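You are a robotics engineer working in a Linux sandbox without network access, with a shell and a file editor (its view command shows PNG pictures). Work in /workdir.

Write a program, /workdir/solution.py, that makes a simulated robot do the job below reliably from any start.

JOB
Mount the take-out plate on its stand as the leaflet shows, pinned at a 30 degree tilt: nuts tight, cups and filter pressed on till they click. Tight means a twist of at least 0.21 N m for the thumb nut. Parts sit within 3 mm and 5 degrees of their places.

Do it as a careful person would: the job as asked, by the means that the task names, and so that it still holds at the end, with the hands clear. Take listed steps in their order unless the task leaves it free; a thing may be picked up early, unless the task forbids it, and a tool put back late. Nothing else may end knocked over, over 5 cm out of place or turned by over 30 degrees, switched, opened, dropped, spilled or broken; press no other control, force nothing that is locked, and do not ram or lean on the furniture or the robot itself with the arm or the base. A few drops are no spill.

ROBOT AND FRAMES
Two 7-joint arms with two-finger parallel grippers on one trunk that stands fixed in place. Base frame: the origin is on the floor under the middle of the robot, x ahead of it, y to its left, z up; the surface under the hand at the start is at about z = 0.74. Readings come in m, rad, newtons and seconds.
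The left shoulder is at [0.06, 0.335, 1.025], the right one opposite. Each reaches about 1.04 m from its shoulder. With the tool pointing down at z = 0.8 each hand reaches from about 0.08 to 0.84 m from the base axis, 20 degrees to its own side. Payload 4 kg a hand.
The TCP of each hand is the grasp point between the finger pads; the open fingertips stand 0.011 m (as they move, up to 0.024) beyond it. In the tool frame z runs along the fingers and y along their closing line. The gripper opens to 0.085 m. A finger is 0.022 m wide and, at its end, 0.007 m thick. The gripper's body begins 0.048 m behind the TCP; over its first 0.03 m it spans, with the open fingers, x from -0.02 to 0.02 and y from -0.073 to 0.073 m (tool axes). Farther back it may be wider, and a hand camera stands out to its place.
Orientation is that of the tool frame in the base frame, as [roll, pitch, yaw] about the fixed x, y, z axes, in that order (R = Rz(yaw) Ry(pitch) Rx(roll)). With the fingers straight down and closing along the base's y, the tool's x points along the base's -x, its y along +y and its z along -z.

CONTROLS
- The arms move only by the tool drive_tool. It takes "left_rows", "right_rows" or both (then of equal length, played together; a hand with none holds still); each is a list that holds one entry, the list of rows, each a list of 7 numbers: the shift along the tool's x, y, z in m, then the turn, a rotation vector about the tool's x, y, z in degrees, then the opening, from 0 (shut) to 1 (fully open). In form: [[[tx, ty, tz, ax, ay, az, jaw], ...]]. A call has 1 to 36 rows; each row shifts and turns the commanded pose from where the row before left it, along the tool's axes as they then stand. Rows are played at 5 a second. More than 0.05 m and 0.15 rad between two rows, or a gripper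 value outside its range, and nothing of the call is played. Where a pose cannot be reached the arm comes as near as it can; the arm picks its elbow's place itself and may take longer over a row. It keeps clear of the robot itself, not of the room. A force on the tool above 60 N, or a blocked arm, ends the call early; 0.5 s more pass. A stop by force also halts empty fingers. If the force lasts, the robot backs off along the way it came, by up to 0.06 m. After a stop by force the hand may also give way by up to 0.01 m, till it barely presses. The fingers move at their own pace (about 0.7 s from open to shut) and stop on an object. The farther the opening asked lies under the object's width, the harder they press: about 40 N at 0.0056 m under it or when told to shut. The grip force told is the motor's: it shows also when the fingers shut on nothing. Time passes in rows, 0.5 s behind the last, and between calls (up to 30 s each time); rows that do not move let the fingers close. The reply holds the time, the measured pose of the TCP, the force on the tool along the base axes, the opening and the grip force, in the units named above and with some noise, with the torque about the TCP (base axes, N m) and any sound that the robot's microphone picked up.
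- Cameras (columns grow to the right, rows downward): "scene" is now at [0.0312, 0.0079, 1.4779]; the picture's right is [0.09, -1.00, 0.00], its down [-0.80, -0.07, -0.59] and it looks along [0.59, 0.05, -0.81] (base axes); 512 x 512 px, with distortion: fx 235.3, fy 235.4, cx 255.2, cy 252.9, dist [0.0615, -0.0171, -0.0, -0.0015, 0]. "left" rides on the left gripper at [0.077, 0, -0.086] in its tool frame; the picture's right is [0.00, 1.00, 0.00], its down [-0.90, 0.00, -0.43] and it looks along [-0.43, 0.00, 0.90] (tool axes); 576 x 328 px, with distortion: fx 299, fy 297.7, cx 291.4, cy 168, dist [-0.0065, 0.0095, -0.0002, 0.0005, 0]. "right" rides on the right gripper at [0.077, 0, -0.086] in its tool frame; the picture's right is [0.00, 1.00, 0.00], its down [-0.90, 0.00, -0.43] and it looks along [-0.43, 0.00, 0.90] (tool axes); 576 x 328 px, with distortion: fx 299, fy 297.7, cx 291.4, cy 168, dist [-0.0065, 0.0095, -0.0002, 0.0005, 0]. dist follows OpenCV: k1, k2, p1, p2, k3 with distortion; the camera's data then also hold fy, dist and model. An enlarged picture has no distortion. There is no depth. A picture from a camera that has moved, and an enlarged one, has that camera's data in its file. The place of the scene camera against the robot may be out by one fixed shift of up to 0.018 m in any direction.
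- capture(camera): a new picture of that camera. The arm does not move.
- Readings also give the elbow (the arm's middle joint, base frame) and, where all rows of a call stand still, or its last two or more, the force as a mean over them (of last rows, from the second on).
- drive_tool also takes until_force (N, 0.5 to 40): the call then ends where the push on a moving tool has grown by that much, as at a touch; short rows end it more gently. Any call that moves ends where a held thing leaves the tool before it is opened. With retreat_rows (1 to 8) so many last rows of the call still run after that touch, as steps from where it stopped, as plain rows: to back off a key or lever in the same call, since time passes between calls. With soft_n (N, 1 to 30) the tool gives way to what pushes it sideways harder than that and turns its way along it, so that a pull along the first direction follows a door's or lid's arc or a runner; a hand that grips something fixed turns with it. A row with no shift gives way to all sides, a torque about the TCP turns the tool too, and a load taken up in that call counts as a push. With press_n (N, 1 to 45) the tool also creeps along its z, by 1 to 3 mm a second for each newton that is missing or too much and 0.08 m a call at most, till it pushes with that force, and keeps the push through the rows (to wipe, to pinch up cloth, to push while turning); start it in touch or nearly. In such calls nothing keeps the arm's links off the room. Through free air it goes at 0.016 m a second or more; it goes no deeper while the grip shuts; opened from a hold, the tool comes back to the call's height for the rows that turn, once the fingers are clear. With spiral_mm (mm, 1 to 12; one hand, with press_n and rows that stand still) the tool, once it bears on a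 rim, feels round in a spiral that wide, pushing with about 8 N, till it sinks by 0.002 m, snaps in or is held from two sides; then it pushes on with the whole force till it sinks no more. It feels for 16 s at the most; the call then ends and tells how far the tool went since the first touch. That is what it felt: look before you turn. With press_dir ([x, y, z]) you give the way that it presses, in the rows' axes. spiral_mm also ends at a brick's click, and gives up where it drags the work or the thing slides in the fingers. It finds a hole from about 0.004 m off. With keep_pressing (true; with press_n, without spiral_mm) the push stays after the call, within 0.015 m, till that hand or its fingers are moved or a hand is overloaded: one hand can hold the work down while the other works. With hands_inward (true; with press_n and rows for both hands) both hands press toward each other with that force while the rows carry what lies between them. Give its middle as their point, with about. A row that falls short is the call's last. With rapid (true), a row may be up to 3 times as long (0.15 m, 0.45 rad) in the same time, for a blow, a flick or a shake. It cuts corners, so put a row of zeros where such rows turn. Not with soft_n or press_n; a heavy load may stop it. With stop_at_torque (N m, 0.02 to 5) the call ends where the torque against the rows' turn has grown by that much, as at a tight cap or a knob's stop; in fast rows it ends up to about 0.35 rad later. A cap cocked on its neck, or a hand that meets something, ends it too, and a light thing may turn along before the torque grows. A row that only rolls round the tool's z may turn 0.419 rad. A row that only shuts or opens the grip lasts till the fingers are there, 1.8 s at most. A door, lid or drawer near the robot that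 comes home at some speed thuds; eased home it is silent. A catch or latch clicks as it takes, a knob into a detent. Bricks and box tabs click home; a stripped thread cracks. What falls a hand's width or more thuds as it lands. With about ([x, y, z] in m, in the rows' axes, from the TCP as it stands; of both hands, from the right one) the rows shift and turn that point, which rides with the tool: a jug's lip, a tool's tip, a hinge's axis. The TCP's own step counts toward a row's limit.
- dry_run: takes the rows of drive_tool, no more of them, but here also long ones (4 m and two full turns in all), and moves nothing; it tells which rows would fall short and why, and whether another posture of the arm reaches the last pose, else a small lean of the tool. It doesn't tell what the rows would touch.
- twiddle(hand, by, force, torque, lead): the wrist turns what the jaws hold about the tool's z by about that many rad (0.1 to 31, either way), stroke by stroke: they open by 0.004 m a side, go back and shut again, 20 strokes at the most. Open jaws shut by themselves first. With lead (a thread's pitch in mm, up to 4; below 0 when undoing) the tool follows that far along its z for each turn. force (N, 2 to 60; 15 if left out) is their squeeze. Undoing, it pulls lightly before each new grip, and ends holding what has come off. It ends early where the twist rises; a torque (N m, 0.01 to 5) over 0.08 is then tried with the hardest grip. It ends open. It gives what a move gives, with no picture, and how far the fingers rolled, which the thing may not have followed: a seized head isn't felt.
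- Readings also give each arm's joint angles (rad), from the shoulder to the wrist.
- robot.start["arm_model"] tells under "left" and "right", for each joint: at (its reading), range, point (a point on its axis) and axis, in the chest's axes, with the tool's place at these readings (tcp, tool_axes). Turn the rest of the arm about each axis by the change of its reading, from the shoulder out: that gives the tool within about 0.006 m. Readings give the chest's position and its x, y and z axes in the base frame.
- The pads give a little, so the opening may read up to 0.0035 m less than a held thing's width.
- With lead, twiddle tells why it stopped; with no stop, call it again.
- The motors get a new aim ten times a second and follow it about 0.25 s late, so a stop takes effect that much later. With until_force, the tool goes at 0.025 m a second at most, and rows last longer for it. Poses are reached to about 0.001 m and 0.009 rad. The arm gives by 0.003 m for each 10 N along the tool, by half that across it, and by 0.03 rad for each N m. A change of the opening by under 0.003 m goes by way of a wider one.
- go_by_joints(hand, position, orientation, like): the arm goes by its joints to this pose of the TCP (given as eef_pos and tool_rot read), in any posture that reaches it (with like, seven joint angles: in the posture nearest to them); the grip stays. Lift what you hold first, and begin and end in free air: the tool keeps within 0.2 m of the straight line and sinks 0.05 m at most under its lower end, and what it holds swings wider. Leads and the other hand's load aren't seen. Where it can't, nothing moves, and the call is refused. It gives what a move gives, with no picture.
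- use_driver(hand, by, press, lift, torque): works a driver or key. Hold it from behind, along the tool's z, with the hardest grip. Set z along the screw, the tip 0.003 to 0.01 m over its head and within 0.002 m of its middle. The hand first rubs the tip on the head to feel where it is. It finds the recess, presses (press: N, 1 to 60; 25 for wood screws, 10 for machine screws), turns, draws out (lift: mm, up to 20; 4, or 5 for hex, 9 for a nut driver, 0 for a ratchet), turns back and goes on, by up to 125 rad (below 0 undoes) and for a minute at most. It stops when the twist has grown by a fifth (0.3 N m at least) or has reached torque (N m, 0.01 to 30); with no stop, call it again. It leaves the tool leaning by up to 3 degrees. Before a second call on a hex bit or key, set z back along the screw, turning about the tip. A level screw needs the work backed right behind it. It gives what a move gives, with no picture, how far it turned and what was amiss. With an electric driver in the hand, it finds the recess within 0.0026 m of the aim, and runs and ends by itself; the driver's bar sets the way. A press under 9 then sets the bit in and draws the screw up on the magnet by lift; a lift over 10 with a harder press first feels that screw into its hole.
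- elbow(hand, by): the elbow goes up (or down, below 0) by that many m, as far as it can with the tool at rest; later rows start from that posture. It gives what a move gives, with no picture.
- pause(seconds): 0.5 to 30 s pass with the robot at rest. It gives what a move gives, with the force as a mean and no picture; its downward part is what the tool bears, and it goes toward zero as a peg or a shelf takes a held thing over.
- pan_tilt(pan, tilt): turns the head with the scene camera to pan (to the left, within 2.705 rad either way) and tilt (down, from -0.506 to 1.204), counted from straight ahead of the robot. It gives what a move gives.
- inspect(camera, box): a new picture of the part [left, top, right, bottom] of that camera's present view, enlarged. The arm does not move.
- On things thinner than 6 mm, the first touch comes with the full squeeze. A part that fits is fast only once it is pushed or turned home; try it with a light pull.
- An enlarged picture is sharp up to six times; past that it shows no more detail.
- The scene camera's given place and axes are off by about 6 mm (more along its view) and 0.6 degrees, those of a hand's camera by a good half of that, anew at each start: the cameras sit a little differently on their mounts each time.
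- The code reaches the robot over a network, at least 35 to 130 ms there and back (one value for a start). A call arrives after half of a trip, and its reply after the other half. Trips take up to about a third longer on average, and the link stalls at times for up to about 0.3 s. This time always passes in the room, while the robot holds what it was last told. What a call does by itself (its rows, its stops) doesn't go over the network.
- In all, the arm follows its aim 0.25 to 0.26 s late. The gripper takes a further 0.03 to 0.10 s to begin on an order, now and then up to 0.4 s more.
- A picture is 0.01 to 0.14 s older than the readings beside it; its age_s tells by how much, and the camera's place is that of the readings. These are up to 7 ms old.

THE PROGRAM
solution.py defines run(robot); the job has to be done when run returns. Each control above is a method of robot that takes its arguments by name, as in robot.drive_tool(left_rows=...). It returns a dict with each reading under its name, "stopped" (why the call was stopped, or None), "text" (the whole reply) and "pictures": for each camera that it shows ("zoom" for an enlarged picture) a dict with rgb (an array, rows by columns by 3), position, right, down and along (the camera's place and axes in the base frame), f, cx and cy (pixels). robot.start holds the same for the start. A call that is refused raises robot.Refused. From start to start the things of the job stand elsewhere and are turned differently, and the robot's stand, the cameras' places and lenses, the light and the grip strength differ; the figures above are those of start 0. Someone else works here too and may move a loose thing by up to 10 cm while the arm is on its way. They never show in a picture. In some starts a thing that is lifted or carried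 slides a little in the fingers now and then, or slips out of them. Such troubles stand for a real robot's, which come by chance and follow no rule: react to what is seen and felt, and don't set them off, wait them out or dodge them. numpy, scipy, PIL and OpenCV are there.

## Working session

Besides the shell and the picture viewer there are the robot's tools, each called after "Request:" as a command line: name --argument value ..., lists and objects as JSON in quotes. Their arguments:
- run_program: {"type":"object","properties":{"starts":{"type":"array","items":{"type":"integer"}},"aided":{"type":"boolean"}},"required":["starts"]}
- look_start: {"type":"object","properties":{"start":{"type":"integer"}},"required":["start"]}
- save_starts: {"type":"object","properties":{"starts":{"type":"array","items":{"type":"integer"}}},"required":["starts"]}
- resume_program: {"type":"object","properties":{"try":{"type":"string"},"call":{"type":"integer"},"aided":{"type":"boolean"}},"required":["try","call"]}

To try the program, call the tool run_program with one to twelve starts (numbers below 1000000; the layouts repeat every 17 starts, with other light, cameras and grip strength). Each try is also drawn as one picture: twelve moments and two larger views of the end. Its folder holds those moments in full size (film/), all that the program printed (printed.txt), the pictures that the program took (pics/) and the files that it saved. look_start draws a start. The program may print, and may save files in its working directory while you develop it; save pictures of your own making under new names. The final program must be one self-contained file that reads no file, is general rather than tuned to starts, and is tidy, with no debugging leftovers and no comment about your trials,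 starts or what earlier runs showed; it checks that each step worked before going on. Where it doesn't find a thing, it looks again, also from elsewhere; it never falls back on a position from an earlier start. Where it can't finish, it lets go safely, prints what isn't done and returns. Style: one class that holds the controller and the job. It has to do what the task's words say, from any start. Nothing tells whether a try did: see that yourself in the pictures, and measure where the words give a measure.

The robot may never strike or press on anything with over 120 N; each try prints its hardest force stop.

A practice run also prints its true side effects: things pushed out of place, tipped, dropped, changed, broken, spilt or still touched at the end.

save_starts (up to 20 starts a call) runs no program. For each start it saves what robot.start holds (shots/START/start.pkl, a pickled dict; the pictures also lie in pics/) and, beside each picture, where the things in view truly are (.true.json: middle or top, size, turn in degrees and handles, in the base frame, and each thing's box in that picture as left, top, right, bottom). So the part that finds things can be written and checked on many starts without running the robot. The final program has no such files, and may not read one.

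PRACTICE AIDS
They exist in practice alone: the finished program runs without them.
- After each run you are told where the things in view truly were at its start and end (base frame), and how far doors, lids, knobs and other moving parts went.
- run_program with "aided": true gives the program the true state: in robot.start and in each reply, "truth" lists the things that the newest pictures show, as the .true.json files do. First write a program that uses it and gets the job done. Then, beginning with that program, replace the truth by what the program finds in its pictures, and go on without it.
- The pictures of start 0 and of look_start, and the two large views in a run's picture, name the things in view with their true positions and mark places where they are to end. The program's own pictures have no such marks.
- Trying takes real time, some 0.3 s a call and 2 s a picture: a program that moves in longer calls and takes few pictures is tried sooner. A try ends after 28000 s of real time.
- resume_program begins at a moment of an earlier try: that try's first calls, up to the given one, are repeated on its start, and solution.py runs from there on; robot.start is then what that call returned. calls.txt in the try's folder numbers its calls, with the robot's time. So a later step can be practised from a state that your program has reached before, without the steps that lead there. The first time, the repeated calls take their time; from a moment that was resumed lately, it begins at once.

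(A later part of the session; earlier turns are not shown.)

```bash
cd /workdir && cat src/d_vision.py
```

```text
# ---------------------------------------------------------------- pictures

GAMMA = 2.2


def make_view(picture, camera, covers=()):
    """An undistorted picture with its camera's pose; the covers are solids that stand in its way."""
    focal = np.array([picture["f"], picture.get("fy", picture["f"])])
    centre = np.array([picture["cx"], picture["cy"]]) - 0.5
    matrix = np.array([[focal[0], 0, centre[0]], [0, focal[1], centre[1]], [0, 0, 1]])
    rgb = cv2.undistort(np.asarray(picture["rgb"], np.uint8), matrix, np.array(picture.get("dist", [0] * 5), float))
    light = cv2.GaussianBlur((np.float32(rgb) / 255) ** GAMMA, (0, 0), 0.7)
    view = SimpleNamespace(light=light, rgb=255 * light ** (1 / GAMMA), focal=focal, centre=centre, camera=camera)
    view.clear = np.pad(np.float32(~covered_by(view, covers))[3:-3, 3:-3], 3)
    return view


def project(view, points):
    local = carry(inv(view.camera), points)
    return local[..., :2] / np.maximum(local[..., 2:], 1) * view.focal + view.centre


def pixels_per_mm(view, points):
    return view.focal[0] / np.maximum(carry(inv(view.camera), points)[..., Z], 1)


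def rays(view, pixels):
    flat = (pixels - view.centre) / view.focal
    return unit(np.concatenate([flat, np.ones_like(flat[..., :1])], -1) @ view.camera[:3, :3].T)


def at_height(view, pixels, height):
    """The points that the pixels show, were they that high over the table."""
    ray = rays(view, pixels)
    return view.camera[:3, 3] + ray * (TABLE + height - view.camera[Z, 3]) / np.minimum(ray[..., 2:], -1e-3)


def sample(image, pixels):
    flat = pixels.reshape(-1, pixels.shape[-2], 2).astype(np.float32)
    values = cv2.remap(np.asarray(image, np.float32), flat, None, cv2.INTER_LINEAR)
    return values.reshape(pixels.shape[:-1] + image.shape[2:])


def covered_by(view, solids, margin=0.0):
    """Where the solids, grown by the margin, lie in the picture."""
    mask = np.zeros(view.rgb.shape[:2], np.uint8)
    rim = turn(Z, np.arange(15, 360, 30))[:, :3, X]
    for solid in solids:
        ring = np.sign(rim) * (solid.half - solid.rounding) + rim * (solid.rounding + margin)
        height = (solid.half[Z] + margin) * UP
        points = carry(solid.pose, np.vstack(np.linspace(ring - height, ring + height, 5)))
        points = points[carry(inv(view.camera), points)[:, Z] > 10]
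        if len(points) > 2:
            cv2.fillConvexPoly(mask, cv2.convexHull(np.int32(16 * project(view, points))), 1, shift=4)
    return mask > 0


def greenness(view):
    red, green, blue = np.log(np.moveaxis(view.rgb, -1, 0) + 12)
    return green - (red + blue) / 2


def match(template, pose, reach, swing):
    """Slides and turns a pose till the template fits best; also gives the score.

    The template lists a view, an image made of it, and the points that should lie where that image is high.
    """
    x, y, yaw = grid(*[np.linspace(-1, 1, 13)] * 3).T
    for scale in (1, 0.3, 0.1):
        poses = pose @ shift(x * reach * scale, y * reach * scale) @ turn(Z, yaw * swing * scale)
        score = 0
        for view, image, points in template:
            blur = min((reach * scale / 15 + 1.5) * pixels_per_mm(view, pose[:3, 3]), 20)
            image = cv2.GaussianBlur(np.float32(image * view.clear), (0, 0), blur)
            score = score + sample(image, project(view, carry(poses, points))).mean(1)
        pose = poses[score.argmax()]
    return pose, score.max()


# ---------------------------------------------------------------- edges, and poses fitted to them

def line(first, last, count):
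    """Points of an edge, each followed by the edge's direction."""
    points = np.linspace(first, last, count + 2)
    return np.hstack([points[1:-1], unit(np.diff(points, axis=0))[1:]])


def circle(pose, radius, count=24):
    rim = pose @ turn(Z, np.arange(count) * 360 / count) @ shift(x=radius)
    return np.hstack([rim[:, :3, 3], rim[:, :3, Y]])


RIM = circle(np.eye(4), 1)


def carry_edges(pose, edges):
    return np.hstack([carry(pose, edges[:, :3]), edges[:, 3:] @ pose[:3, :3].T])


def box_edges(low, high, bevel, eye):
    """The outline of a box with rounded edges."""
    edges, middle = [np.zeros((0, 6))], np.add(low, high) / 2
    for a, b in itertools.combinations(grid(*zip(low, high)), 2):
        outward = np.sign(a - middle) * (a == b)
        if np.count_nonzero(outward) == 2 and np.sum((eye - a) * outward > 0) == 1:
            graze = unit(np.cross(b - a, eye - a))
            inset = bevel * (graze * np.sign(graze @ outward) - outward)
            edges.append(line(a + inset, b + inset, int(norm(b - a) / 7)))
    return np.vstack(edges)


def revolved(profile, eye):
    """The rims and the outline that the eye sees of a round body with this (height, radius) profile."""
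    heights, radii = np.transpose(profile)
    edges = [RIM * (r, r, 0, 1, 1, 1) + (0, 0, z, 0, 0, 0) for z, r in profile]
    for (z0, r0), (z1, r1) in zip(profile, profile[1:]):
        facing = (r0 + (r1 - r0) * (eye[Z] - z0) / max(z1 - z0, 0.1)) / max(norm(eye[:2]), 0.1)
        if z1 - z0 > 3 and abs(facing) < 1:
            side = line((r0, 0, z0), (r1, 0, z1), int((z1 - z0) / 2))
            edges += [carry_edges(pose, side)
                      for pose in turn(Z, np.degrees(np.arctan2(eye[Y], eye[X]) + np.arccos(facing) * np.array([-1, 1])))]
    edges = np.vstack(edges)
    way = edges[:, :3] + unit(eye - edges[:, :3]) * np.linspace(0.7, 7, 30)[:, None, None] ** 2
    return edges[~(np.hypot(way[..., X], way[..., Y]) < np.interp(way[..., Z], heights, radii, 0, 0) - 0.05).any(0)]


def seen_from(pose, outline, eye):
    """An outline given in its own frame, for an eye in the frame that the pose is given in."""
    return carry_edges(pose, outline(carry(inv(pose), eye)))


def cradle_outline(eye):
    return np.vstack([box_edges(*box, 0.3, eye) for box in CRADLE_BOXES[:2]] + [seen_from(LEVER, partial(revolved, KNOB), eye)])


def stand_outline(tilt, eye):
    edges = [box_edges(*box, bevel, eye) for box, bevel in zip(GREEN_BOXES, (0, 0.5, 3))]
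    edges[1:] = [upright[upright[:, Z] > 15] for upright in edges[1:]]
    edges += [circle(PIVOT @ turn(Y, -mark) @ shift(-55, y) @ turn(X, 90), 4.3, 10)
              for mark in (0, 30, 60) for y in (-156, -140)]
    edges += [seen_from(bolt, partial(revolved, ((0, 6.4), (4.6, 6.4))), eye)[::2] for bolt in BOLTS]
    return np.vstack(edges + [seen_from(cradle_on(np.eye(4), tilt), cradle_outline, eye)])


def plate_outline(eye):
    edges = [circle(shift(0, y, 8), radius, 12) for y, radius in ((-73, 4.2), (-42, 4.5), (42, 4.5), (73, 4.2))]
    for a, b in zip(PLATE_RIM, np.roll(PLATE_RIM, -1, axis=0)):
        edges.append(line((*a, 8), (*b, 8), int(norm(b - a) / 5)))
    edges += [seen_from(shift(*p), partial(revolved, ((0, 4), (9, 4))), eye)[::3] for p in NIPPLES]
    return np.vstack(edges)


def part_outline(kind, eye):
    if kind is PLATE:
        return plate_outline(eye)
    bores = [circle(shift(z=z), radius, 12) for z, radius in kind.bores.items() if (eye[Z] > z) == (z > 0)]
    return np.vstack([revolved(kind.profile, eye)] + bores)


def in_sight(view, edges, solids):
    clear = sample(view.clear, project(view, edges[:, :3])) > 0.99
    return edges[clear & ~hidden(edges[:, :3], view.camera[:3, 3], solids)]


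def find_edges(view, edges, reach):
    """For each model edge, the plane through the camera and the nearest strong edge seen, and its strength."""
    if not len(edges):
        return np.zeros((0, 3)), np.zeros(0)
    pixels = project(view, edges[:, :3])
    along = unit(project(view, edges[:, :3] + 0.1 * edges[:, 3:]) - pixels)
    across = along[:, ::-1] * (1, -1)
    span = np.clip(reach * pixels_per_mm(view, edges[:, :3]), 1.5, 60)[:, None]
    steps = np.arange(-np.ceil(span.max()) - 1, np.ceil(span.max()) + 1.1, 0.5)
    probes = pixels[:, None] + across[:, None] * steps[:, None]
    profile = sum(sample(view.light, probes + k * along[:, None]) for k in (-1.5, 0, 1.5)) / 3
    slope = norm(profile[:, 2:] - profile[:, :-2], axis=2)
    before, here, after, steps = slope[:, :-2], slope[:, 1:-1], slope[:, 2:], steps[2:-2]
    level = 255 * (profile[:, 2:-2].mean(2) + 1e-4) ** (1 / GAMMA)
    contrast = here * 255 / GAMMA * (level / 255) ** (1 - GAMMA) / (level + 60)
    contrast *= (here >= np.maximum(before, after)) & (abs(steps) <= span)
    best = np.arange(len(edges)), (np.sqrt(contrast) * np.exp(-0.5 * (steps / span) ** 2)).argmax(1)
    fine = (before - after)[best] / np.minimum((before - 2 * here + after)[best], -1e-6) / 4
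    found = pixels + across * (steps[best[1]] + np.clip(fine, -0.5, 0.5))[:, None]
    strength = np.clip(contrast[best] / 0.06 - 0.3, 0, 1) * (sample(view.clear, found) > 0.99)
    return unit(np.cross(rays(view, found), rays(view, found + along))), strength


def edge_equations(view, edges, reach):
    """The planes of the edges found, how far the model's points miss them, and weights against strays."""
    normals, strength = find_edges(view, edges, reach)
    miss = ((edges[:, :3] - view.camera[:3, 3]) * normals).sum(1)
    return normals, miss, strength / (1 + (miss / max(reach / 3, 0.3)) ** 2)


def leverage(pose, points, normals):
    """How far points move along the normals for a small step of the pose that they ride with."""
    normals = normals @ pose[:3, :3]
    return np.hstack([normals, np.cross(carry(inv(pose), points), normals)])


def fit(views, outline, pose, spread, reaches, solids=()):
    """Fits a pose to the edges in the views; spread tells how far it may stray along and about its own axes.

    Also gives the share of the model's edges that were found.
    """
    first, stiffness = pose, np.diag(1 / np.r_[spread[:3], np.radians(spread[3:])] ** 2)
    for reach in reaches:
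        matrix, pull, weights = stiffness, stiffness @ to_step(inv(first) @ pose), []
        for view in views:
            edges = in_sight(view, seen_from(pose, outline, view.camera[:3, 3]), solids)
            normals, miss, weight = edge_equations(view, edges, reach)
            jacobian = leverage(pose, edges[:, :3], normals)
            weighted = jacobian.T * weight * 4 / reach ** 2
            matrix, pull = matrix + weighted @ jacobian, pull + weighted @ miss
            weights.extend(weight)
        pose = pose @ from_step(-np.linalg.solve(matrix, pull))
    return pose, np.sum(weights) / (len(weights) + 5)


def fit_mount(views, tools, stand, tilt, spread):
    """Fits a hand camera's mount, and the stand's pose with it, to views from several tool poses."""
    first, mount = stand, CAMERA_MOUNT
    stiffness = np.diag(1 / np.r_[spread[:3], np.radians(spread[3:]), [3] * 3, [0.002] * 3] ** 2)
    for reach in (14, 14, 10, 10, 7, 7, 5, 3, 2, 2, 1.5, 1, 1, 1):
        matrix, weights = stiffness, []
        pull = stiffness @ np.r_[to_step(inv(first) @ stand), to_step(inv(CAMERA_MOUNT) @ mount)]
        for view, tool in zip(views, tools):
            view.camera = tool @ mount
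            edges = seen_from(stand, partial(stand_outline, tilt), view.camera[:3, 3])
            edges = in_sight(view, edges, stand_solids(stand, tilt))
            normals, miss, weight = edge_equations(view, edges, reach)
            jacobian = np.hstack([leverage(stand, edges[:, :3], normals), -leverage(view.camera, edges[:, :3], normals)])
            weighted = jacobian.T * weight * 4 / reach ** 2
            matrix, pull = matrix + weighted @ jacobian, pull + weighted @ miss
            weights.extend(weight)
        step = -np.linalg.solve(matrix, pull)
        stand, mount = stand @ from_step(step[:6]), mount @ from_step(step[6:])
    return mount, stand, np.mean(weights)


# ---------------------------------------------------------------- finding things

def match_stand(views, stand, reach, swing):
    """The stand's rough pose from where the pictures are green, and how well it matches."""
    frame = np.vstack([grid(np.linspace(-77, 57, 8), np.linspace(-167, 167, 14), (12,)),
                       grid((-72, -20, 32), (-156, -140), (30, 70, 112)), grid((-32, 32), (140, 156), (30, 70, 112))])
    around = np.vstack([grid((-84, 64), np.linspace(-170, 170, 12), (12,)), grid(np.linspace(-80, 60, 10), (-174, 174), (12,)),
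                        grid((-23, 23), np.linspace(-135, 135, 10), (91,))])
    template = []
    for view, (points, sign) in itertools.product(views, ((frame, 1), (around, -1))):
        seen = ~hidden(points, carry(inv(stand), view.camera[:3, 3]), stand_solids(np.eye(4), 0))
        template.append((view, sign * (greenness(view) > 0.35) / len(views), points[seen]))
    return match(template, stand, reach, swing)


def spot_stand(view):
    """The stand, if one of the picture's green patches has its shape."""
    _, _, stats, centres = cv2.connectedComponentsWithStats(np.uint8(greenness(view) > 0.35))
    found = [(None, 0.5)]
    for k in 1 + np.argsort(-stats[1:, cv2.CC_STAT_AREA])[:3]:
        x, y, _ = at_height(view, centres[k], 25)
        found.append(match_stand([view], shift(x, y, TABLE) @ turn(Z, np.degrees(np.arctan2(y, x))), 80, 50))
    return max(found, key=lambda pair: pair[1])[0]


def spot_leaflet(view, stand):
    """The leaflet's foot, from the pattern of green drawings on it."""
    drawings = [(150, 215), (48, 215), (-18, 220), (-150, 207), (180, 112), (52, 120), (-18, 112), (-150, 120),
                (100, 33), (-96, 27), (-25, 50), (-165, 20)]
    blanks = [(y, z) for y in range(-200, 201, 100) for z in (170, 280)] + [(180, 50), (25, 50), (100, 245), (-90, 220)]
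    green = greenness(view)
    green = (green > np.median(green) + 0.1) & ~covered_by(view, stand_solids(stand, 0), 8)
    template = [(view, sign * green, carry(LEAFLET_LEAN, np.insert(points, 0, 0, axis=1)))
                for points, sign in ((drawings, 1), (blanks, -1))]
    found = [match(template, stand @ shift(x, y), 70, 35) for x, y in grid((100, 200, 300), range(-300, 301, 120))]
    return max([(None, 0.3)] + found, key=lambda pair: pair[1])[0]


def table_tone(views, stand):
    """The table's colour, as the views show it round the stand."""
    points = carry(stand, grid(range(-180, 121, 15), range(-400, 401, 15), (0,)))
    tones = []
    for view in views:
        pixels = project(view, points[~hidden(points, view.camera[:3, 3], stand_solids(stand, 0))])
        tones.extend(np.log(sample(view.rgb, pixels)[sample(view.clear, pixels) > 0.99] + 2))
    warmth = np.dot(tones, (1, 0, -1))
    return np.median(np.array(tones)[warmth >= np.median(warmth)], 0)


def sort_colours(view, tone, fixtures):
    """Gives the view a mask for each colour, judged against the table's tone, outside the known fixtures."""
    red, green, blue = np.moveaxis(np.log(view.rgb + 2) - tone, -1, 0)
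    bright, cool, leafy = (red + green + blue) / 3, blue - red, green - (red + blue) / 2
    grey = (abs(leafy + 0.04) < 0.11) & (bright > -0.7) & (cool < 0.55) & ((cool > 0.11) | (view.rgb.min(2) > 245))
    brass = (cool < -0.35) & (leafy > -0.05) & (red > green - 0.15)
    glare = (bright > 0.4) & (cool < 0.1) & (leafy > -0.02) & (cv2.dilate(np.uint8(brass), np.ones((25, 25))) > 0)
    masks = dict(table=(abs(leafy) < 0.06) & (abs(cool) < 0.1) & (bright > -0.9) & (bright < 0.45) & ~grey,
                 black=(bright < -0.7) & (abs(leafy + 0.06) < 0.16) & (cool > 0.11) & (cool < 0.6),
                 grey=grey & ~glare, brass=brass | glare,
                 blue=(cool > 0.7) & (blue > green + 0.15), red=(red - green > 0.5) & (leafy < -0.15))
    view.free = (view.clear > 0) & ~covered_by(view, fixtures, 2)
    view.colours = {name: mask & view.free for name, mask in masks.items()}


def spots(view, colour, least, most):
    """The pixels at the middles of patches of a colour whose half width, in mm, is within the bounds."""
    mask = np.uint8(view.colours[colour])
    cv2.drawContours(mask, cv2.findContours(mask, cv2.RETR_EXTERNAL, cv2.CHAIN_APPROX_SIMPLE)[0], -1, 1, cv2.FILLED)
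    depth = cv2.distanceTransform(mask, cv2.DIST_L2, 5)
    inside = np.argwhere(mask)[:, ::-1]
    peaks = np.argwhere((depth > 2) & (depth == cv2.dilate(depth, np.ones((7, 7)))))
    found = []
    for row, column in sorted(peaks, key=lambda peak: -depth[tuple(peak)]):
        middle = np.array([column, row], float)
        scale = pixels_per_mm(view, at_height(view, middle, 20))
        if least < depth[row, column] / scale < most and all(norm(middle - other) > 1.2 * most * scale for other in found):
            for _ in range(3):
                middle = inside[norm(inside - middle, axis=1) < 1.15 * most * scale].mean(0)
            away = norm(inside - middle, axis=1) / (most * scale)
            if np.sum((away > 1.3) & (away < 1.64)) < 0.35 * np.pi * (most * scale) ** 2:
                found.append(middle)
    return np.reshape(found, (-1, 2))


def spot_plate(view):
    """The plate's rough pose, if the picture has brass spots in the pattern of its nipples."""
    points = at_height(view, spots(view, "brass", 4, 11), 26)
    found = [(None, 4.0)]
    for middle, end in itertools.permutations(points, 2):
        if abs(norm(end - middle) - 103) < 10:
            pose = pointing(middle - 14 * UP, end - middle) @ turn(Y, -90) @ turn(Z, 90)
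            miss = norm(carry(pose, NIPPLES)[:, None, :2] - points[:, :2], axis=2).min(1)
            found.append((pose, np.exp(-(miss / 12) ** 2).sum()))
    return max(found, key=lambda pair: pair[1])[0]


def part_spots(view, kind):
    if kind is PLATE:
        pose = spot_plate(view)
        return np.zeros((0, 2)) if pose is None else project(view, carry(pose, [(0, 0, PLATE.mark)]))
    return spots(view, kind.colour, 0.58 * kind.radius, 1.4 * kind.radius)


def spot_tilt(views, stand):
    """The cradle's tilt, and the share of its edges that were found."""
    outline, found = partial(seen_from, shift(z=-4), cradle_outline), []
    for guess in range(-6, 70, 6):
        pose, share = fit(views, outline, stand @ PIVOT @ turn(Y, -guess), (0.01, 0.01, 0.01, 0.01, 4, 0.01),
                          (6, 4, 3, 2, 1.5, 1), stand_solids(stand, guess)[:-1])
        found.append((-np.degrees(to_step(inv(stand) @ pose)[3 + Y]), share))
    return max(found, key=lambda pair: pair[1])


def crossing(views, pixels):
    """The point nearest to the rays through one pixel of each view."""
    eyes = np.array([view.camera[:3, 3] for view in views])
    across = np.array([np.eye(3) - np.outer(rays(view, p), rays(view, p)) for view, p in zip(views, pixels)])
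    return np.linalg.lstsq(across.sum(0), np.einsum("nij,nj->i", across, eyes), rcond=None)[0]


def crowding(views, points):
    """For each point, from 0 to 1, how much it looks in all the views as if something lay there."""
    height, signs = points[..., Z] - TABLE, []
    for view in views:
        parts = sum(view.colours[colour] for colour in ("black", "brass", "blue", "red"))
        pixels = project(view, points)
        signs.append(sample(parts, pixels) * (height < 40)
                     + sample(view.colours["grey"], pixels) * np.interp(height, (12, 20, 36), (1, 0.3, 0.2), right=0))
    return np.min(signs, axis=0)


def colour_fit(view, kind, pose):
    """How much more of the part's colour lies just inside its outline than just outside."""
    shape = np.zeros(view.clear.shape, np.uint8)
    rims = [project(view, carry(pose, RIM[:, :3] * r + z * UP)) for z, r in kind.profile if r > 5]
    for pair in zip(rims, rims[1:]):
        cv2.fillConvexPoly(shape, cv2.convexHull(np.int32(16 * np.vstack(pair))), 1, shift=4)
    band = cv2.getStructuringElement(cv2.MORPH_ELLIPSE, [2 * round(1.5 * pixels_per_mm(view, pose[:3, 3])) + 1] * 2)
    inner, outer = shape > cv2.erode(shape, band), shape < cv2.dilate(shape, band)
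    shares = [np.sum(view.colours[kind.colour] & zone) / (np.sum(view.free & zone) + 5) for zone in (inner, outer)]
    return shares[0] - shares[1]


def fit_part(views, kind, pose, spread, reaches, solids=()):
    """Fits a part, turning it about its mark."""
    down = shift(z=-kind.mark)
    pose, share = fit(views, partial(seen_from, down, partial(part_outline, kind)), pose @ inv(down), spread, reaches, solids)
    return pose @ down, share


def settle(views, kind, pose, solids, rise=4.0, rock=0.3):
    """Fits a loose part that may rise and rock by so much; also scores how well the pose explains the views."""
    upward = abs(pose[Z, :3])
    spread = np.r_[4 * (1 - upward) + rise * upward, 15 * upward + rock * (1 - upward)]
    if kind is PLATE:
        pose, share = fit_part(views, kind, pose, spread, (8, 6, 4, 3, 2, 1.5, 1, 1), solids)
        return pose, 2.2 * share
    pose, share = fit_part(views, kind, pose, np.r_[spread[:5], 0.01], (5, 4, 3, 3, 2, 2, 1.5, 1, 1), solids)
    spine = carry(pose, np.linspace(3, kind.length - 3, 12)[:, None] * UP)
    bare = np.mean([sample(view.colours["table"], project(view, spine)) for view in views]) * (upward[Z] < 0.7)
    return pose, share + np.mean([colour_fit(view, kind, pose) for view in views]) - bare


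def guess_part(views, kind, point, solids):
    """Tries a round part standing, upside down and lying at a point; gives the best pose and its score."""
    found = []
    for axis in [UP, -UP] + list(turn(Z, np.arange(0, 360, 20))[:, :3, X]):
        mark = kind.mark if axis[Z] > 0 else min(kind.mark, np.mean(kind.grip))
        found.append(settle(views, kind, pointing(point - mark * axis, axis), solids))
    pose, score = max(found, key=lambda pair: pair[1] + 0.02 * pair[0][Z, Z])
    propped = settle(views, kind, pose, solids, rock=15)
    if propped[1] > score + 0.15:
        return propped
    lowest = min(carry(pose, [(0, 0, 0), (0, 0, kind.length)])[:, Z]) - kind.width / 2 * abs(pose[Z, X])
    sink = min(lowest - SUPPORTS, key=abs)
    return shift(z=-sink * (abs(sink) < 3.5)) @ pose, score
```

```bash
cd /workdir && cat src/e_motion.py src/f_looking.py
```

```text
# ---------------------------------------------------------------- the controller and the job

TRIES = 6
CLUTTER = 40.0
CELLS = grid(range(-230, 381, 10), range(-650, 651, 10), (0,)).reshape(-1, 131, 3)
SURVEY = np.vstack([grid((-90, 140), (-520, -300, 300, 520), (0,)), grid((-130, 130), (0,), (0,))])


class Job:
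    """One arm works at a time, while the other waits to its side. A RuntimeError is a setback."""

    def __init__(self, robot):
        self.robot, self.state, self.lenses = robot, robot.start, robot.start["pictures"]
        chest = placed(1000 * np.array(self.state["chest position"]),
                       Rotation.from_matrix(np.transpose(self.state["chest axes"])))
        self.arms = {hand: make_arm(self.state["arm_model"][hand], chest, self.tool(hand)) for hand in HANDS}
        self.mounts, self.tones = {}, {}
        self.hand, self.aim, self.opening = HANDS[0], self.tool(HANDS[0]), FULL_GAP
        self.held, self.way_out, self.clicked = None, None, False
        self.stand, self.tilt, self.leaflet = None, 0.0, None
        self.sightings, self.done, self.bare = [], [], np.zeros(CELLS.shape[:2], np.uint8)
        self.attempt, self.dice = 0, np.random.default_rng(0)

    # ------------------------------------------------------------ readings and plain moves

    def tool(self, hand=None):
        hand = hand or self.hand
        return placed(1000 * np.array(self.state[hand + "_eef_pos"]),
                      Rotation.from_euler("xyz", self.state[hand + "_tool_rot"]))

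    def angles(self, hand=None):
        return np.array(self.state[(hand or self.hand) + "_joint angles"])

    def gap(self):
        return 1000 * self.state[self.hand + "_finger_gap"]

    def command(self, control, **arguments):
        """Calls a control that moves the robot, and tells why it stopped, if it did."""
        try:
            self.state = getattr(self.robot, control)(**arguments)
        except self.robot.Refused as refusal:
            raise RuntimeError(f"the robot refused a move ({refusal})") from refusal
        self.clicked |= bool(re.search(r"heard:.*(click|snap)", self.state["text"]))
        return self.state["stopped"]

    def drive(self, steps, **options):
        rows = [[*map(float, step[:3] / 1000), *map(float, np.degrees(step[3:])), float(self.opening / FULL_GAP)]
                for step in steps]
        return self.command("drive_tool", **{self.hand + "_rows": [rows]}, **options)

    def open_to(self, gap):
        if gap != self.opening:
            self.opening = min(gap, FULL_GAP)
            self.drive(np.zeros((1, 6)))

    def follow(self, poses, **options):
        poses = [self.aim, *poses]
        stopped = self.drive([to_step(inv(a) @ b) for a, b in zip(poses, poses[1:])], **options)
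        self.aim = self.tool() if stopped else poses[-1]
        return stopped

    def slide(self, pose, stride, **options):
        """Goes straight to a pose, in rows of about a stride."""
        step = to_step(inv(self.aim) @ pose)
        count = min(int(max(norm(step[:3]) / stride, norm(step[3:]) / 0.1)) + 1, 36)
        return self.follow([self.aim @ from_step(step * (k + 1) / count) for k in range(count)], **options)

    def go(self, pose, angles=None):
        """One move by the joints; without angles, in the posture that the arm has."""
        if angles is None:
            angles = solve_joints(self.arms[self.hand], pose, self.angles())
        yaw = np.arctan2(pose[Y, X], pose[X, X])
        rest = turn(Z, -np.degrees(yaw)) @ pose
        orientation = [np.arctan2(-rest[Y, Z], rest[Y, Y]), np.arctan2(-rest[Z, X], rest[X, X]), yaw]
        stopped = self.command("go_by_joints", hand=self.hand, position=(pose[:3, 3] / 1000).tolist(),
                               orientation=[float(a) for a in orientation], like=angles.tolist())
        self.aim = self.tool() if stopped else pose
        if stopped or norm(self.tool()[:3, 3] - pose[:3, 3]) > 10:
            raise RuntimeError(f"the arm did not arrive ({stopped})")

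    # ------------------------------------------------------------ moves through the room

    def place_of(self, seat):
        return cradle_on(self.stand, self.tilt) @ seat.pose

    def fixtures(self):
        """The stand with all that is mounted on it, and the leaflet; the stand's base comes first."""
        solids = stand_solids(self.stand, self.tilt)
        for seat in self.done:
            solids += part_solids(seat.kind, self.place_of(seat))
        if self.leaflet is not None:
            solids.append(block(self.leaflet @ LEAFLET_LEAN, (-20, -220, -10), (12, 220, 310)))
        return solids

    def room(self, floor=0.0):
        """The table, raised by floor, the head's pole, the wall and the leaflet's prop."""
        solids = [block(np.eye(4), (-3000, -3000, 0), (3000, 3000, TABLE + floor)), HEAD_POLE]
        if self.stand is not None:
            solids.append(block(self.stand, (420, -2000, 0), (900, 2000, 2000)))
        if self.leaflet is not None:
            solids.append(block(self.leaflet @ LEAFLET_LEAN, (-20, -220, -10), (170, 220, 310)))
        return solids

    def solids(self, floor=0.0):
        return self.room(floor) + ([] if self.stand is None else self.fixtures())

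    def other_arm(self, hand):
        other = HANDS[hand == HANDS[0]]
        frames = joint_frames(self.arms[other], self.angles(other))
        return [drum(shift(*p), 70, -70, 70) for p in link_points(frames)] + [drum(frames[7], 115, -320, 35)]

    def room_along(self, first, last, solids):
        """The least clearance of the arm and its load on the straight way between two postures."""
        frames = joint_frames(self.arms[self.hand], np.linspace(first, last, int(abs(last - first).max() / 0.02) + 2))
        balls = hand_balls(self.gap())
        if self.held:
            balls = np.vstack([balls, part_balls(self.held.kind, self.held.pose)])
        return min(clearance(frames[7], balls, solids).min(), distance(link_points(frames), solids).min() - 65)

    def route(self, goal):
        """Postures that lead to the goal clear of everything known."""
        arm, start, solids = self.arms[self.hand], self.angles(), self.solids(CLUTTER) + self.other_arm(self.hand)
        nodes = [start, goal]
        for angles in (start, goal, (start + goal) / 2):
            tool = joint_frames(arm, angles)[7]
            inward = unit((arm.shoulder - tool[:3, 3]) * (1, 1, 0))
            for away in (70 * UP, -70 * tool[:3, Z], 160 * UP + 40 * inward, 260 * UP + 140 * inward):
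                nodes.append(solve_joints(arm, shift(*away) @ tool, angles))
        room = [self.room_along(node, node, solids) for node in nodes]
        queue, reached = [(0.0, True, [0])], set()
        while queue:
            cost, checked, way = heapq.heappop(queue)
            here = way[-1]
            if here in reached:
                continue
            if not checked:
                least = self.room_along(nodes[way[-2]], nodes[here], solids)
                if least > min(12, room[way[-2]] - 2, room[here] - 2):
                    tight = max(0, 15 - least) / 4 * norm(nodes[here] - nodes[way[-2]])
                    heapq.heappush(queue, (cost + tight, True, way))
            elif here == 1:
                return [nodes[k] for k in way[1:]]
            else:
                reached.add(here)
                for k, node in enumerate(nodes):
                    if k == 1 or room[k] > 4:
                        heapq.heappush(queue, (cost + 0.5 + norm(node - nodes[here]), False, way + [k]))
        raise RuntimeError("there is no clear way for the arm")

    def travel(self, pose, angles):
        """Goes to a pose in legs so short that the robot keeps to the way that was checked."""
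        arm, legs = self.arms[self.hand], self.route(angles)
        while legs:
            tools = joint_frames(arm, np.linspace(self.angles(), legs[0], 15))[7]
            path = tools[:, :3, 3]
            if (norm(path - np.linspace(path[0], path[-1], 15), axis=1).max() > 150
                    or path[:, Z].min() < path[[0, -1], Z].min() - 30):
                legs.insert(0, (self.angles() + legs[0]) / 2)
            else:
                self.go(tools[-1] if len(legs) > 1 else pose, legs.pop(0))

    def convey(self, pose, angles):
        """Takes a load to a pose at a gentle pace."""
        legs = [self.angles()] + self.route(angles)
        tools = joint_frames(self.arms[self.hand], np.vstack([np.linspace(a, b, 300) for a, b in zip(legs, legs[1:])]))[7]
        steps = np.diff(tools, axis=0)
        rows = np.cumsum(np.maximum(norm(steps[:, :3, 3], axis=1) / 28, norm(steps[:, :3, :3], axis=(1, 2)) / 0.17))
        path = [*tools[np.searchsorted(rows, np.arange(0.5, rows[-1]))], pose]
        for first in range(0, len(path), 36):
            if stopped := self.follow(path[first:first + 36]):
                raise RuntimeError(f"the arm did not arrive ({stopped})")
        self.go(pose, angles if norm(self.tool() - pose) > 5 else None)

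    def hover(self, tool, way):
        """Goes to the start of the way in to a tool pose, in the posture that suits that pose."""
        above, angles = shift(*way) @ tool, self.effort(self.hand, tool[None], self.angles() if self.held else None)[0]
        angles = solve_joints(self.arms[self.hand], above, angles[0])
        if self.held:
            self.convey(above, angles)
        else:
            self.travel(above, angles)

    def back_off(self):
        """Leaves the work along the way that the hand came."""
        way, self.way_out = self.way_out, None
        if way is not None:
            self.go(shift(*way) @ self.tool())

    def park(self):
        arm = self.arms[self.hand]
        side = np.sign(arm.shoulder[Y])
        poses = shift(*arm.shoulder + (130, 340 * side, 115)) @ turn(Z, np.arange(0, 360, 30)) @ turn(Y, 180)
        angles, cost = self.effort(self.hand, poses)
        if norm(self.tool()[:3, 3] - poses[0, :3, 3]) > 20:
            self.travel(poses[cost.argmin()], angles[cost.argmin()])

    def use(self, hand):
        if hand != self.hand:
            self.park()
            self.hand, self.aim = hand, self.tool(hand)
            self.opening = min(self.gap(), FULL_GAP)

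    def effort(self, hand, tools, loaded=None):
        """Postures for tool poses and their costs; a hand keeps near the posture in which it took its load.

        After a setback chance has a say, so that other ways are tried.
        """
        near, tie = (self.angles(hand), 0.2) if loaded is None else (loaded, 1.0)
        angles, cost = postures(self.arms[hand], tools, near, tie)
        cost[distance(link_points(joint_frames(self.arms[hand], angles)), self.room(CLUTTER)).min(0) < 80] = np.inf
        return angles, cost + 0.6 * self.attempt * self.dice.random(len(cost))

    # ------------------------------------------------------------ looking

    def camera(self):
        return self.tool() @ self.mounts.get(self.hand, CAMERA_MOUNT)

    def develop(self, picture):
        view = make_view(picture, self.camera(), finger_solids(self.tool(), self.gap()))
        if self.hand in self.tones:
            sort_colours(view, self.tones[self.hand], self.fixtures()[1:])
        return view

    def frame(self):
        """All that the working hand's camera shows."""
        view = self.develop(self.robot.capture(camera=self.hand)["pictures"][self.hand])
        if self.hand in self.tones and not self.held:
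            self.take_stock(view)
        return view

    def zoom(self, kind, point):
        """A picture enlarged to suit a part at a point."""
        if kind is PLATE:
            return self.frame()
        lens, (x, y, z) = self.lenses[self.hand], carry(inv(self.camera()), point)
        size = np.array(np.shape(lens["rgb"])[1::-1])
        half = size / 2 * min((kind.length + 45) * lens["f"] / z / size[1], 0.6)
        middle = np.clip(np.array([x, y]) * lens["f"] / z + (lens["cx"], lens["cy"]), half, size - half)
        box = [round(float(edge)) for edge in np.r_[middle - half, middle + half]]
        return self.develop(self.robot.inspect(camera=self.hand, box=box)["pictures"]["zoom"])

    def viewpoint(self, hand, target, reach, slope, unlike):
        """The cost, hand, tool pose and posture of the best view of a point, other than the given views."""
        azimuth, slopes, roll = grid(range(0, 360, 30), (10, 25, 38, 50, 62), range(0, 360, 30)).T
        cameras = shift(*target) @ turn(Z, azimuth) @ turn(Y, 180 - slopes) @ turn(Z, roll) @ shift(z=-reach)
        tools = cameras @ inv(CAMERA_MOUNT)
        angles, cost = self.effort(hand, tools)
        cost += abs(slopes - slope) / 25 + angle_between(tools[:, :3, Z], -UP) / 120 + 0.8 * (hand != self.hand)
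        cost += 6 * hidden(target + 14 * grid((-1, 1), (-1, 1), (0,))[:, None], cameras[:, :3, 3], self.fixtures()).mean(0)
        for view in unlike:
            cost += np.maximum(0, 45 - angle_between(cameras[:, :3, Z], view.camera[:3, Z])) / 12
            cost += np.maximum(0, 70 - angle_between(cameras[:, :3, X], view.camera[:3, X])) / 70
        cost[clearance(tools, hand_balls(FULL_GAP), self.solids(CLUTTER)).min(-1) < 20] = np.inf
        best = cost.argmin()
        return cost[best], hand, tools[best], angles[best]

    def look(self, target, reach, slope, unlike=(), hands=None):
        """A hand camera's view of a point, or None where no hand gets there."""
        cost, hand, tool, angles = min(self.viewpoint(hand, target, reach, slope, unlike) for hand in hands or self.mounts)
        if np.isinf(cost):
            return None
        self.use(hand)
        self.travel(tool, angles)
        self.open_to(FULL_GAP)
        return self.frame()

    def find_stand(self):
        """Finds the stand and the leaflet roughly, with the head's camera."""
        for hand in HANDS:
            self.use(hand)
            self.park()
        for pan in (self.state["head pan, tilt"][0], 0, 0.7, -0.7):
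            self.command("pan_tilt", pan=pan, tilt=0.8 + 0.04 * self.attempt)
            picture = self.robot.capture(camera="scene")["pictures"]["scene"]
            axes = np.transpose([picture[axis] for axis in ("right", "down", "along")])
            view = make_view(picture, placed(1000 * np.array(picture["position"]), Rotation.from_matrix(axes)))
            self.stand = spot_stand(view)
            self.leaflet = None if self.stand is None else spot_leaflet(view, self.stand)
            if self.leaflet is not None:
                return
        raise RuntimeError("the stand and its leaflet are not to be seen")

    def calibrate(self, hand):
        """Finds how a hand's camera sits on it, and the stand exactly."""
        views, tools = [], []
        for point in carry(self.stand, [(0, 150, 125), (-120, 0, 30), (0, -150, 125), (60, 0, 110)]):
            if view := self.look(point, 300, 38, views, [hand]):
                views.append(view)
                tools.append(self.tool())
        if len(views) > 2:
            stand = match_stand(views, self.stand, 45, 6)[0]
            mount, stand, share = fit_mount(views, tools, stand, self.tilt, (20, 20, 1, 0.01, 0.01, 5))
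            if share < 0.38:
                raise RuntimeError(f"the {hand} camera's pictures do not fit the stand")
            self.stand = stand @ from_step(to_step(inv(stand) @ self.stand) * len(self.mounts) / 2)
            self.mounts[hand], self.tones[hand] = mount, table_tone(views, stand)
            for view in views:
                sort_colours(view, self.tones[hand], self.fixtures()[1:])
                self.take_stock(view)

    def take_stock(self, view):
        """Notes where the table is bare, and what looks like a loose part."""
        pixels = project(view, carry(self.stand, CELLS))
        seen = sample(view.free, pixels) > 0.99
        self.bare[seen] = sample(view.colours["table"], pixels)[seen] > 0.3
        for sighting in self.sightings:
            sighting.trust *= 1 - 0.7 * sample(view.colours["table"], project(view, sighting.point[None]))[0]
        for kind in KINDS:
            for point in at_height(view, part_spots(view, kind), kind.mark + 4):
                local, scale = carry(inv(self.stand), point), pixels_per_mm(view, point)
                if scale > 0.55 and norm(CELLS[..., :2] - local[:2], axis=-1).min() < 10:
                    self.sighting(kind, point).trust += scale

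    def sighting(self, kind, point):
        for known in self.sightings:
            if known.kind is kind and norm(known.point - point) < 12 + kind.radius:
                known.point = point
                return known
        self.sightings.append(SimpleNamespace(kind=kind, point=point, trust=0.0, tried=False))
        return self.sightings[-1]

    def examine(self, kind, point):
        """Looks from two sides at what was sighted near a point; gives the part, if it is one."""
        frames, views, pixels = [], [], []
        for leeway in (130, 35):
            frame = self.look(point, 210 + kind.radius / 2.5, 30, frames)
            seen = part_spots(frame, kind) if frame else []
            seen = [(at_height(frame, pixel, kind.mark + 4), pixel) for pixel in seen]
            seen = [pair for pair in seen if norm(pair[0] - point) < leeway]
            if not seen:
                return None
            point, pixel = min(seen, key=lambda pair: norm(pair[0] - point))
            frames.append(frame)
            pixels.append(pixel)
            views.append(self.zoom(kind, point))
        if kind is PLATE:
            pose, score = settle(views, kind, spot_plate(frames[0]), self.fixtures(), rise=10, rock=4)
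        else:
            pose, score = guess_part(views, kind, crossing(frames, pixels), self.fixtures())
        self.note("examine", kind=kind, pose=pose, score=score, views=views)
        if score > 0.75 - 0.05 * self.attempt:
            return SimpleNamespace(kind=kind, pose=pose, frames=frames, sighting=self.sighting(kind, point))
        return None

    def find(self, kind):
        """Examines the likeliest sightings of a part, and searches the table for more."""
        places = list(carry(self.stand, SURVEY))
        for sighting in self.sightings:
            sighting.tried = sighting.trust < 0.04
        while True:
            fresh = [sighting for sighting in self.sightings if sighting.kind is kind and not sighting.tried]
            if fresh:
                sighting = max(fresh, key=lambda sighting: sighting.trust)
                if part := self.examine(kind, sighting.point):
                    return part
                sighting.tried, sighting.trust = True, 0.1
            elif places:
                places.sort(key=lambda place: norm(place - self.tool()[:3, 3]))
                self.look(places.pop(0), 350, 10 + 20 * (self.attempt % 3))
            else:
                raise RuntimeError(f"no loose {kind.name} is to be seen")

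    def check_hold(self):
        """Looks at how the held part sits in the fingers now."""
        kind, grip = self.held.kind, shift(z=fingertip(self.gap()) - 4)
        view = self.zoom(kind, carry(self.tool() @ self.held.pose, kind.length / 2 * UP))
        outline = partial(seen_from, inv(grip) @ self.held.pose, partial(part_outline, kind))
        pose, share = fit([view], outline, self.tool() @ grip, (1, 0.1, 1, 0.1, 4, 0.1), (4, 3, 2, 1.5, 1, 0.7, 0.7))
        self.note("hold", kind=kind, pose=pose @ inv(grip) @ self.held.pose, prior=self.tool() @ self.held.pose, score=share, views=[view])

    def in_place(self, seat, views):
        """Whether the views show a part on its seat."""
        place = self.place_of(seat)
        solids = self.fixtures()
        pose, share = fit_part(views, seat.kind, place, (1, 1, 3, 2, 2, 0.3), (3, 2, 2, 1.5, 1, 1), solids)
        self.note("seated", kind=seat.kind, pose=pose, prior=place, score=share, views=views)
        return True
```

```bash
cd /workdir && cat src/g_handling.py src/h_job.py
```

```text
    # ------------------------------------------------------------ choosing how to hold a part

    def rate(self, hand, tools, ways, gap, solids, part=None, loaded=None):
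        """Postures and costs for working at tool poses, coming and going along the ways; minds what lies round a part."""
        balls, costs = hand_balls(gap) * (1, 1, 1, 1.1), np.full(tools.shape[:-2], np.inf)
        angles = np.zeros(costs.shape + (7,))
        path = shift(*np.moveaxis(np.multiply.outer([0, 0.3, 1], np.broadcast_to(ways, costs.shape + (3,))), -1, 0)) @ tools
        keep = clearance(tools, balls, solids[:1]).min(-1) > 1.2
        if keep.any():
            angles[keep], cost = self.effort(hand, tools[keep], None if loaded is None else (angles + loaded)[keep])
            costs[keep] = 0.6 * cost + 0.3 * self.effort(hand, path[-1, keep], angles[keep])[1]
        keep = np.isfinite(costs)
        if keep.any():
            room = clearance(path[:, keep], balls, solids).min(0)
            costs[keep] += np.where(room.min(-1) > 1.2, np.maximum(6 + balls[:, 3] / 3 - room, 0).sum(-1) / 25, np.inf)
        if keep.any() and part:
            others = [drum(shift(*seen.point), seen.kind.radius + 6, -40, 20) for seen in self.sightings
                      if seen.trust > 0.5 and norm(seen.point - part.sighting.point) > seen.kind.radius + 25]
            costs[keep] += np.maximum(0, -clearance(path[:, keep], balls, others).min((0, 2))) / 2
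            lowest = carry(path[:2, keep], balls[:, :3]) - balls[:, 3:] * UP
            costs[keep] += crowding(part.frames, lowest).mean(0) @ (0.4 + balls[:, 3] / 10)
        return angles, costs

    def best_carry(self, hand, part, grips, goal):
        """The cheapest way for a hand to take a part with one of the grips to one of a goal's poses."""
        kind, upright = part.kind, abs(part.pose[Z, Z]) > 0.7
        spins = turn(Z, np.arange(0, 360, 15 if upright and kind is not PLATE else 180))
        tools = part.pose @ spins @ grips.poses[:, None]
        ways = np.sign(part.pose[Z, Z]) * part.pose[:3, Z] if upright else -tools[..., :3, Z]
        ways = np.broadcast_to(70 * ways / np.maximum(ways[..., 2:], 0.6), tools.shape[:2] + (3,))
        angles, taking = self.rate(hand, tools, ways, kind.width + 10, self.solids(), part)
        taking += grips.costs[:, None]
        order = np.argsort(taking.min(1))
        chosen = order[np.unique(grips.leans[order], return_index=True)[1]] if len(goal.poses) > 99 else order
        chosen = chosen[np.isfinite(taking[chosen].min(1)) | (chosen == order[0])]
        totals = taking[chosen].min(1)[:, None] + goal.costs + 0.5 * (hand != self.hand)
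        totals += self.rate(hand, goal.poses @ grips.poses[chosen, None], goal.way, kind.width + 6, self.solids(),
                            loaded=angles[chosen, taking[chosen].argmin(1), None])[1]
        k, target = np.unravel_index(totals.argmin(), totals.shape)
        best = chosen[k], taking[chosen[k]].argmin()
        return SimpleNamespace(cost=totals.min(), hand=hand, grip=inv(part.pose) @ tools[best], way=ways[best],
                               goal=goal, target=goal.poses[target])

    def seating(self, seat):
        """The goal of a part's seat, at every spin that fits."""
        poses = self.place_of(seat) @ turn(Z, np.arange(0, 360, 180 if seat.kind is PLATE else 15))
        return SimpleNamespace(poses=poses, costs=np.zeros(len(poses)), way=(seat.stroke + 45) * poses[0, :3, Z], final=True)

    def resting(self, kind, near):
        """The goal of a bare spot of the table where a part is easy to take again, best standing."""
        elbow_room = 10 * cv2.distanceTransform(np.pad(self.bare, 1), cv2.DIST_L2, 5)[1:-1:3, 1:-1:3].ravel()
        points = carry(self.stand, CELLS[::3, ::3].reshape(-1, 3)[elbow_room > 35])
        tools = shift(*points.T)[:, None] @ turn(Z, np.arange(0, 360, 90)) @ shift(z=35) @ turn(Y, 180)
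        costs = np.min([self.rate(hand, tools, 70 * UP, 50, self.solids())[1] for hand in self.mounts], axis=(0, 2))
        costs += (norm(points - near, axis=1) + norm(points - self.stand[:3, 3], axis=1)) / 400
        costs += np.maximum(0, 80 - elbow_room[elbow_room > 35]) / 15
        best = np.argsort(costs)[:30]
        lying = shift(z=kind.width / 2) @ turn(Y, 90) @ turn(Z, [0, 180]) @ shift(z=-kind.mark)
        attitudes, extra = np.array([np.eye(4), *lying]), np.array([np.inf if kind is PIN else 3, 9, 9])
        poses = shift(*points[best].T)[:, None, None] @ turn(Z, np.arange(0, 360, 30))[:, None] @ attitudes
        costs = np.broadcast_to(costs[best, None, None] + extra, poses.shape[:3])
        return SimpleNamespace(poses=poses.reshape(-1, 4, 4), costs=costs.ravel(), way=70 * UP, final=False)

    def plan(self, part, seat):
        """How to take a part to its seat or else, where it lies badly for that, to a better spot."""
        kind = part.kind
        plans = [self.best_carry(hand, part, holds(kind, kind.leans), self.seating(seat)) for hand in self.mounts]
        if kind is not PLATE and min(plan.cost for plan in plans) > 9:
            goal = self.resting(kind, part.pose[:3, 3])
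            plans += [self.best_carry(hand, part, holds(kind, range(0, 151, 15)), goal) for hand in self.mounts]
        plan = min(plans, key=lambda plan: plan.cost)
        self.note("plan", plan=plan, plans=plans)
        if np.isinf(plan.cost):
            part.sighting.trust = 0.05
            raise RuntimeError(f"no hand can take the {kind.name} where it lies")
        return plan

    # ------------------------------------------------------------ handling parts

    def grip(self, tool, way, width):
        """Goes in gently to a tool pose, and shuts the fingers on something that wide."""
        self.way_out = way
        self.slide(shift(*way / 2) @ tool, 15)
        if self.slide(tool, 4, until_force=6):
            raise RuntimeError("the fingers met something on their way")
        self.open_to(0)
        if abs(self.gap() - width) > 3:
            raise RuntimeError("the fingers did not close on the part")

    def pick(self, part, plan):
        kind = part.kind
        self.use(plan.hand)
        self.open_to(kind.width + 10)
        self.hover(part.pose @ plan.grip, plan.way)
        view = self.zoom(kind, carry(part.pose, kind.mark * UP))
        pose, score = settle([view], kind, part.pose, self.fixtures(), rise=0.02, rock=0.05)
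        self.note("again", kind=kind, pose=pose, prior=part.pose, score=score, views=[view])
        if score < 0.5:
            raise RuntimeError(f"the {kind.name} is no longer where it was")
        self.grip(pose @ plan.grip, plan.way, kind.width)
        grip = plan.grip @ shift(*to_step(inv(pose @ plan.grip) @ self.tool())[:3] * (1, 0, 1))
        self.held = SimpleNamespace(kind=kind, pose=inv(grip), origin=pose)
        self.sightings = [sighting for sighting in self.sightings if sighting is not part.sighting]
        self.slide(shift(*plan.way) @ self.aim, 12)
        self.way_out = None

    def let_go(self):
        self.held = None
        if self.opening == 0:
            self.open_to(self.gap() + 6)
        self.back_off()

    def put_down(self, target):
        """Lowers the held part till it touches, and leaves it there."""
        kind = self.held.kind
        self.hover(target @ inv(self.held.pose), 70 * UP)
        self.check_hold()
        self.way_out, tool = 70 * UP, target @ inv(self.held.pose)
        if self.slide(shift(z=5) @ tool, 5, until_force=4):
            raise RuntimeError(f"something is in the way of the {kind.name}")
        self.slide(shift(z=-5) @ tool, 1, until_force=4)
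        self.sighting(kind, carry(target, kind.mark * UP)).trust = 99
        self.let_go()

    def push(self, axis, force, **options):
        direction = [float(v) for v in -axis @ self.tool()[:3, :3]]
        self.drive(np.zeros((6, 6)), press_n=force, press_dir=direction, **options)

    def insert(self, seat, target, way):
        """Brings the held part home on its seat."""
        kind, axis = seat.kind, target[:3, Z]
        self.hover(target @ inv(self.held.pose), way)
        self.check_hold()
        home = target @ inv(self.held.pose)

        def proud():
            return (self.tool() - home)[:3, 3] @ axis - THREAD * (kind is NUT)

        self.way_out, self.clicked = way, False
        self.slide(shift(*(seat.stroke + 5) * axis) @ home, 12)
        self.slide(shift(*-2 * axis) @ home, 2, until_force=5)
        self.note("in", home=home)
        if 2 < proud() < seat.stroke - 4:
            self.slide(shift(*-(proud() + 3) * axis) @ self.aim, 2, until_force=14)
            self.note("in", home=home)
        if proud() > 3:
            self.push(axis, 12, spiral_mm=4)
            self.note("in", home=home)
        if kind in (FILTER, CUP) and not self.clicked:
            self.push(axis, 20)
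            self.note("in", home=home)
        if proud() > 3 or kind in (FILTER, CUP) and not self.clicked:
            raise RuntimeError(f"the {seat.name} did not go home")
        if kind is NUT:
            self.tighten(target)
        self.let_go()

    def tighten(self, place):
        """Runs the nut down its stud till the wrist feels it tight."""
        self.held = None
        for angle in (7,) + (31,) * 6:
            stopped = self.command("twiddle", hand=self.hand, by=angle, force=20, torque=TIGHT, lead=PITCH)
            self.opening = self.gap()
            local = inv(place) @ self.tool()
            self.note("in", home=place)
            if stopped and "torque" in stopped:
                return
            spin = np.degrees(np.arctan2(local[Y, X], local[X, X]))
            self.go(place @ shift(z=local[Z, 3]) @ turn(Z, spin) @ turn(X, 180))
        raise RuntimeError("the thumb nut does not come tight")

    # ------------------------------------------------------------ the leaflet's steps

    def measure_tilt(self):
        views = []
        for y in (0, -130):
            if view := self.look(carry(self.stand, (-20, y, 125)), 230, 35, views):
                views.append(view)
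        tilt, share = spot_tilt(views, self.stand)
        self.note("tilt", tilt=tilt, share=share)
        if share < 0.25:
            raise RuntimeError("the cradle's tilt cannot be made out")
        self.tilt = tilt

    def tilt_cradle(self):
        """Swings the lever till the cradle stands at its angle."""
        if self.attempt:
            self.measure_tilt()
        spin, lean = grid(range(0, 360, 30), (-30, 0, 30)).T
        grips = LEVER @ shift(z=92) @ turn(Z, spin) @ turn(Y, 180 - lean) @ shift(z=-fingertip(KNOB_WIDTH))
        arcs = cradle_on(self.stand, np.linspace(self.tilt, TILT, 16))[:, None] @ grips
        ends, solids = arcs[[0, -1]], self.room() + stand_solids(self.stand, TILT)[:-1]
        costs = {hand: self.rate(hand, ends, -70 * ends[..., :3, Z], 45, solids)[1].sum(0) + abs(lean) / 30 for hand in self.mounts}
        self.use(min(costs, key=lambda hand: costs[hand].min()))
        arc = arcs[:, costs[self.hand].argmin()]
        self.open_to(45)
        self.hover(arc[0], -70 * arc[0, :3, Z])
        self.grip(arc[0], -70 * arc[0, :3, Z], KNOB_WIDTH)
        self.follow(arc[1:], until_force=25)
        self.tilt, self.way_out = TILT, -70 * self.tool()[:3, Z]
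        self.let_go()
        self.measure_tilt()
        if abs(self.tilt - TILT) > 2:
            raise RuntimeError(f"the cradle stands at {self.tilt:.0f} degrees")
        self.tilt = TILT

    def mount(self, seat):
        """Fetches a part for a seat, setting it down on the way where it needs another grip."""
        for _ in range(4):
            part = self.find(seat.kind)
            plan = self.plan(part, seat)
            self.pick(part, plan)
            if plan.goal.final:
                self.insert(seat, plan.target, plan.goal.way)
                break
            self.put_down(plan.target)
        if not self.in_place(seat, [self.zoom(seat.kind, carry(self.place_of(seat), seat.kind.mark * UP))]):
            raise RuntimeError(f"the {seat.name} is not in its place")
        self.done.append(seat)

    def recover(self):
        """Backs off, and puts down what the hand still holds."""
        if not self.held or self.gap() < 5:
            self.let_go()
            return
        self.back_off()
        self.put_down(self.held.origin)

    def persist(self, step, *arguments):
        for self.attempt in range(TRIES):
            try:
                self.recover()
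                return step(*arguments)
            except RuntimeError as setback:
                print(f"Setback: {setback}.")
        raise RuntimeError("there were too many setbacks")

    def work(self):
        self.persist(self.find_stand)
        for hand in reversed(HANDS):
            self.persist(self.calibrate, hand)
        self.persist(self.tilt_cradle)
        for seat in SEATS:
            self.persist(self.mount, seat)

    def run(self):
        try:
            self.work()
        except RuntimeError as setback:
            print(f"Giving up: {setback}.")
        with contextlib.suppress(RuntimeError):
            self.persist(self.park)
        missing = [seat.name for seat in SEATS if seat not in self.done]
        print("Not done: " + ", ".join(missing) + "." if missing else "The plate is mounted.")

    def note(self, *a, **k):
        pass


def run(robot):
    Job(robot).run()
```

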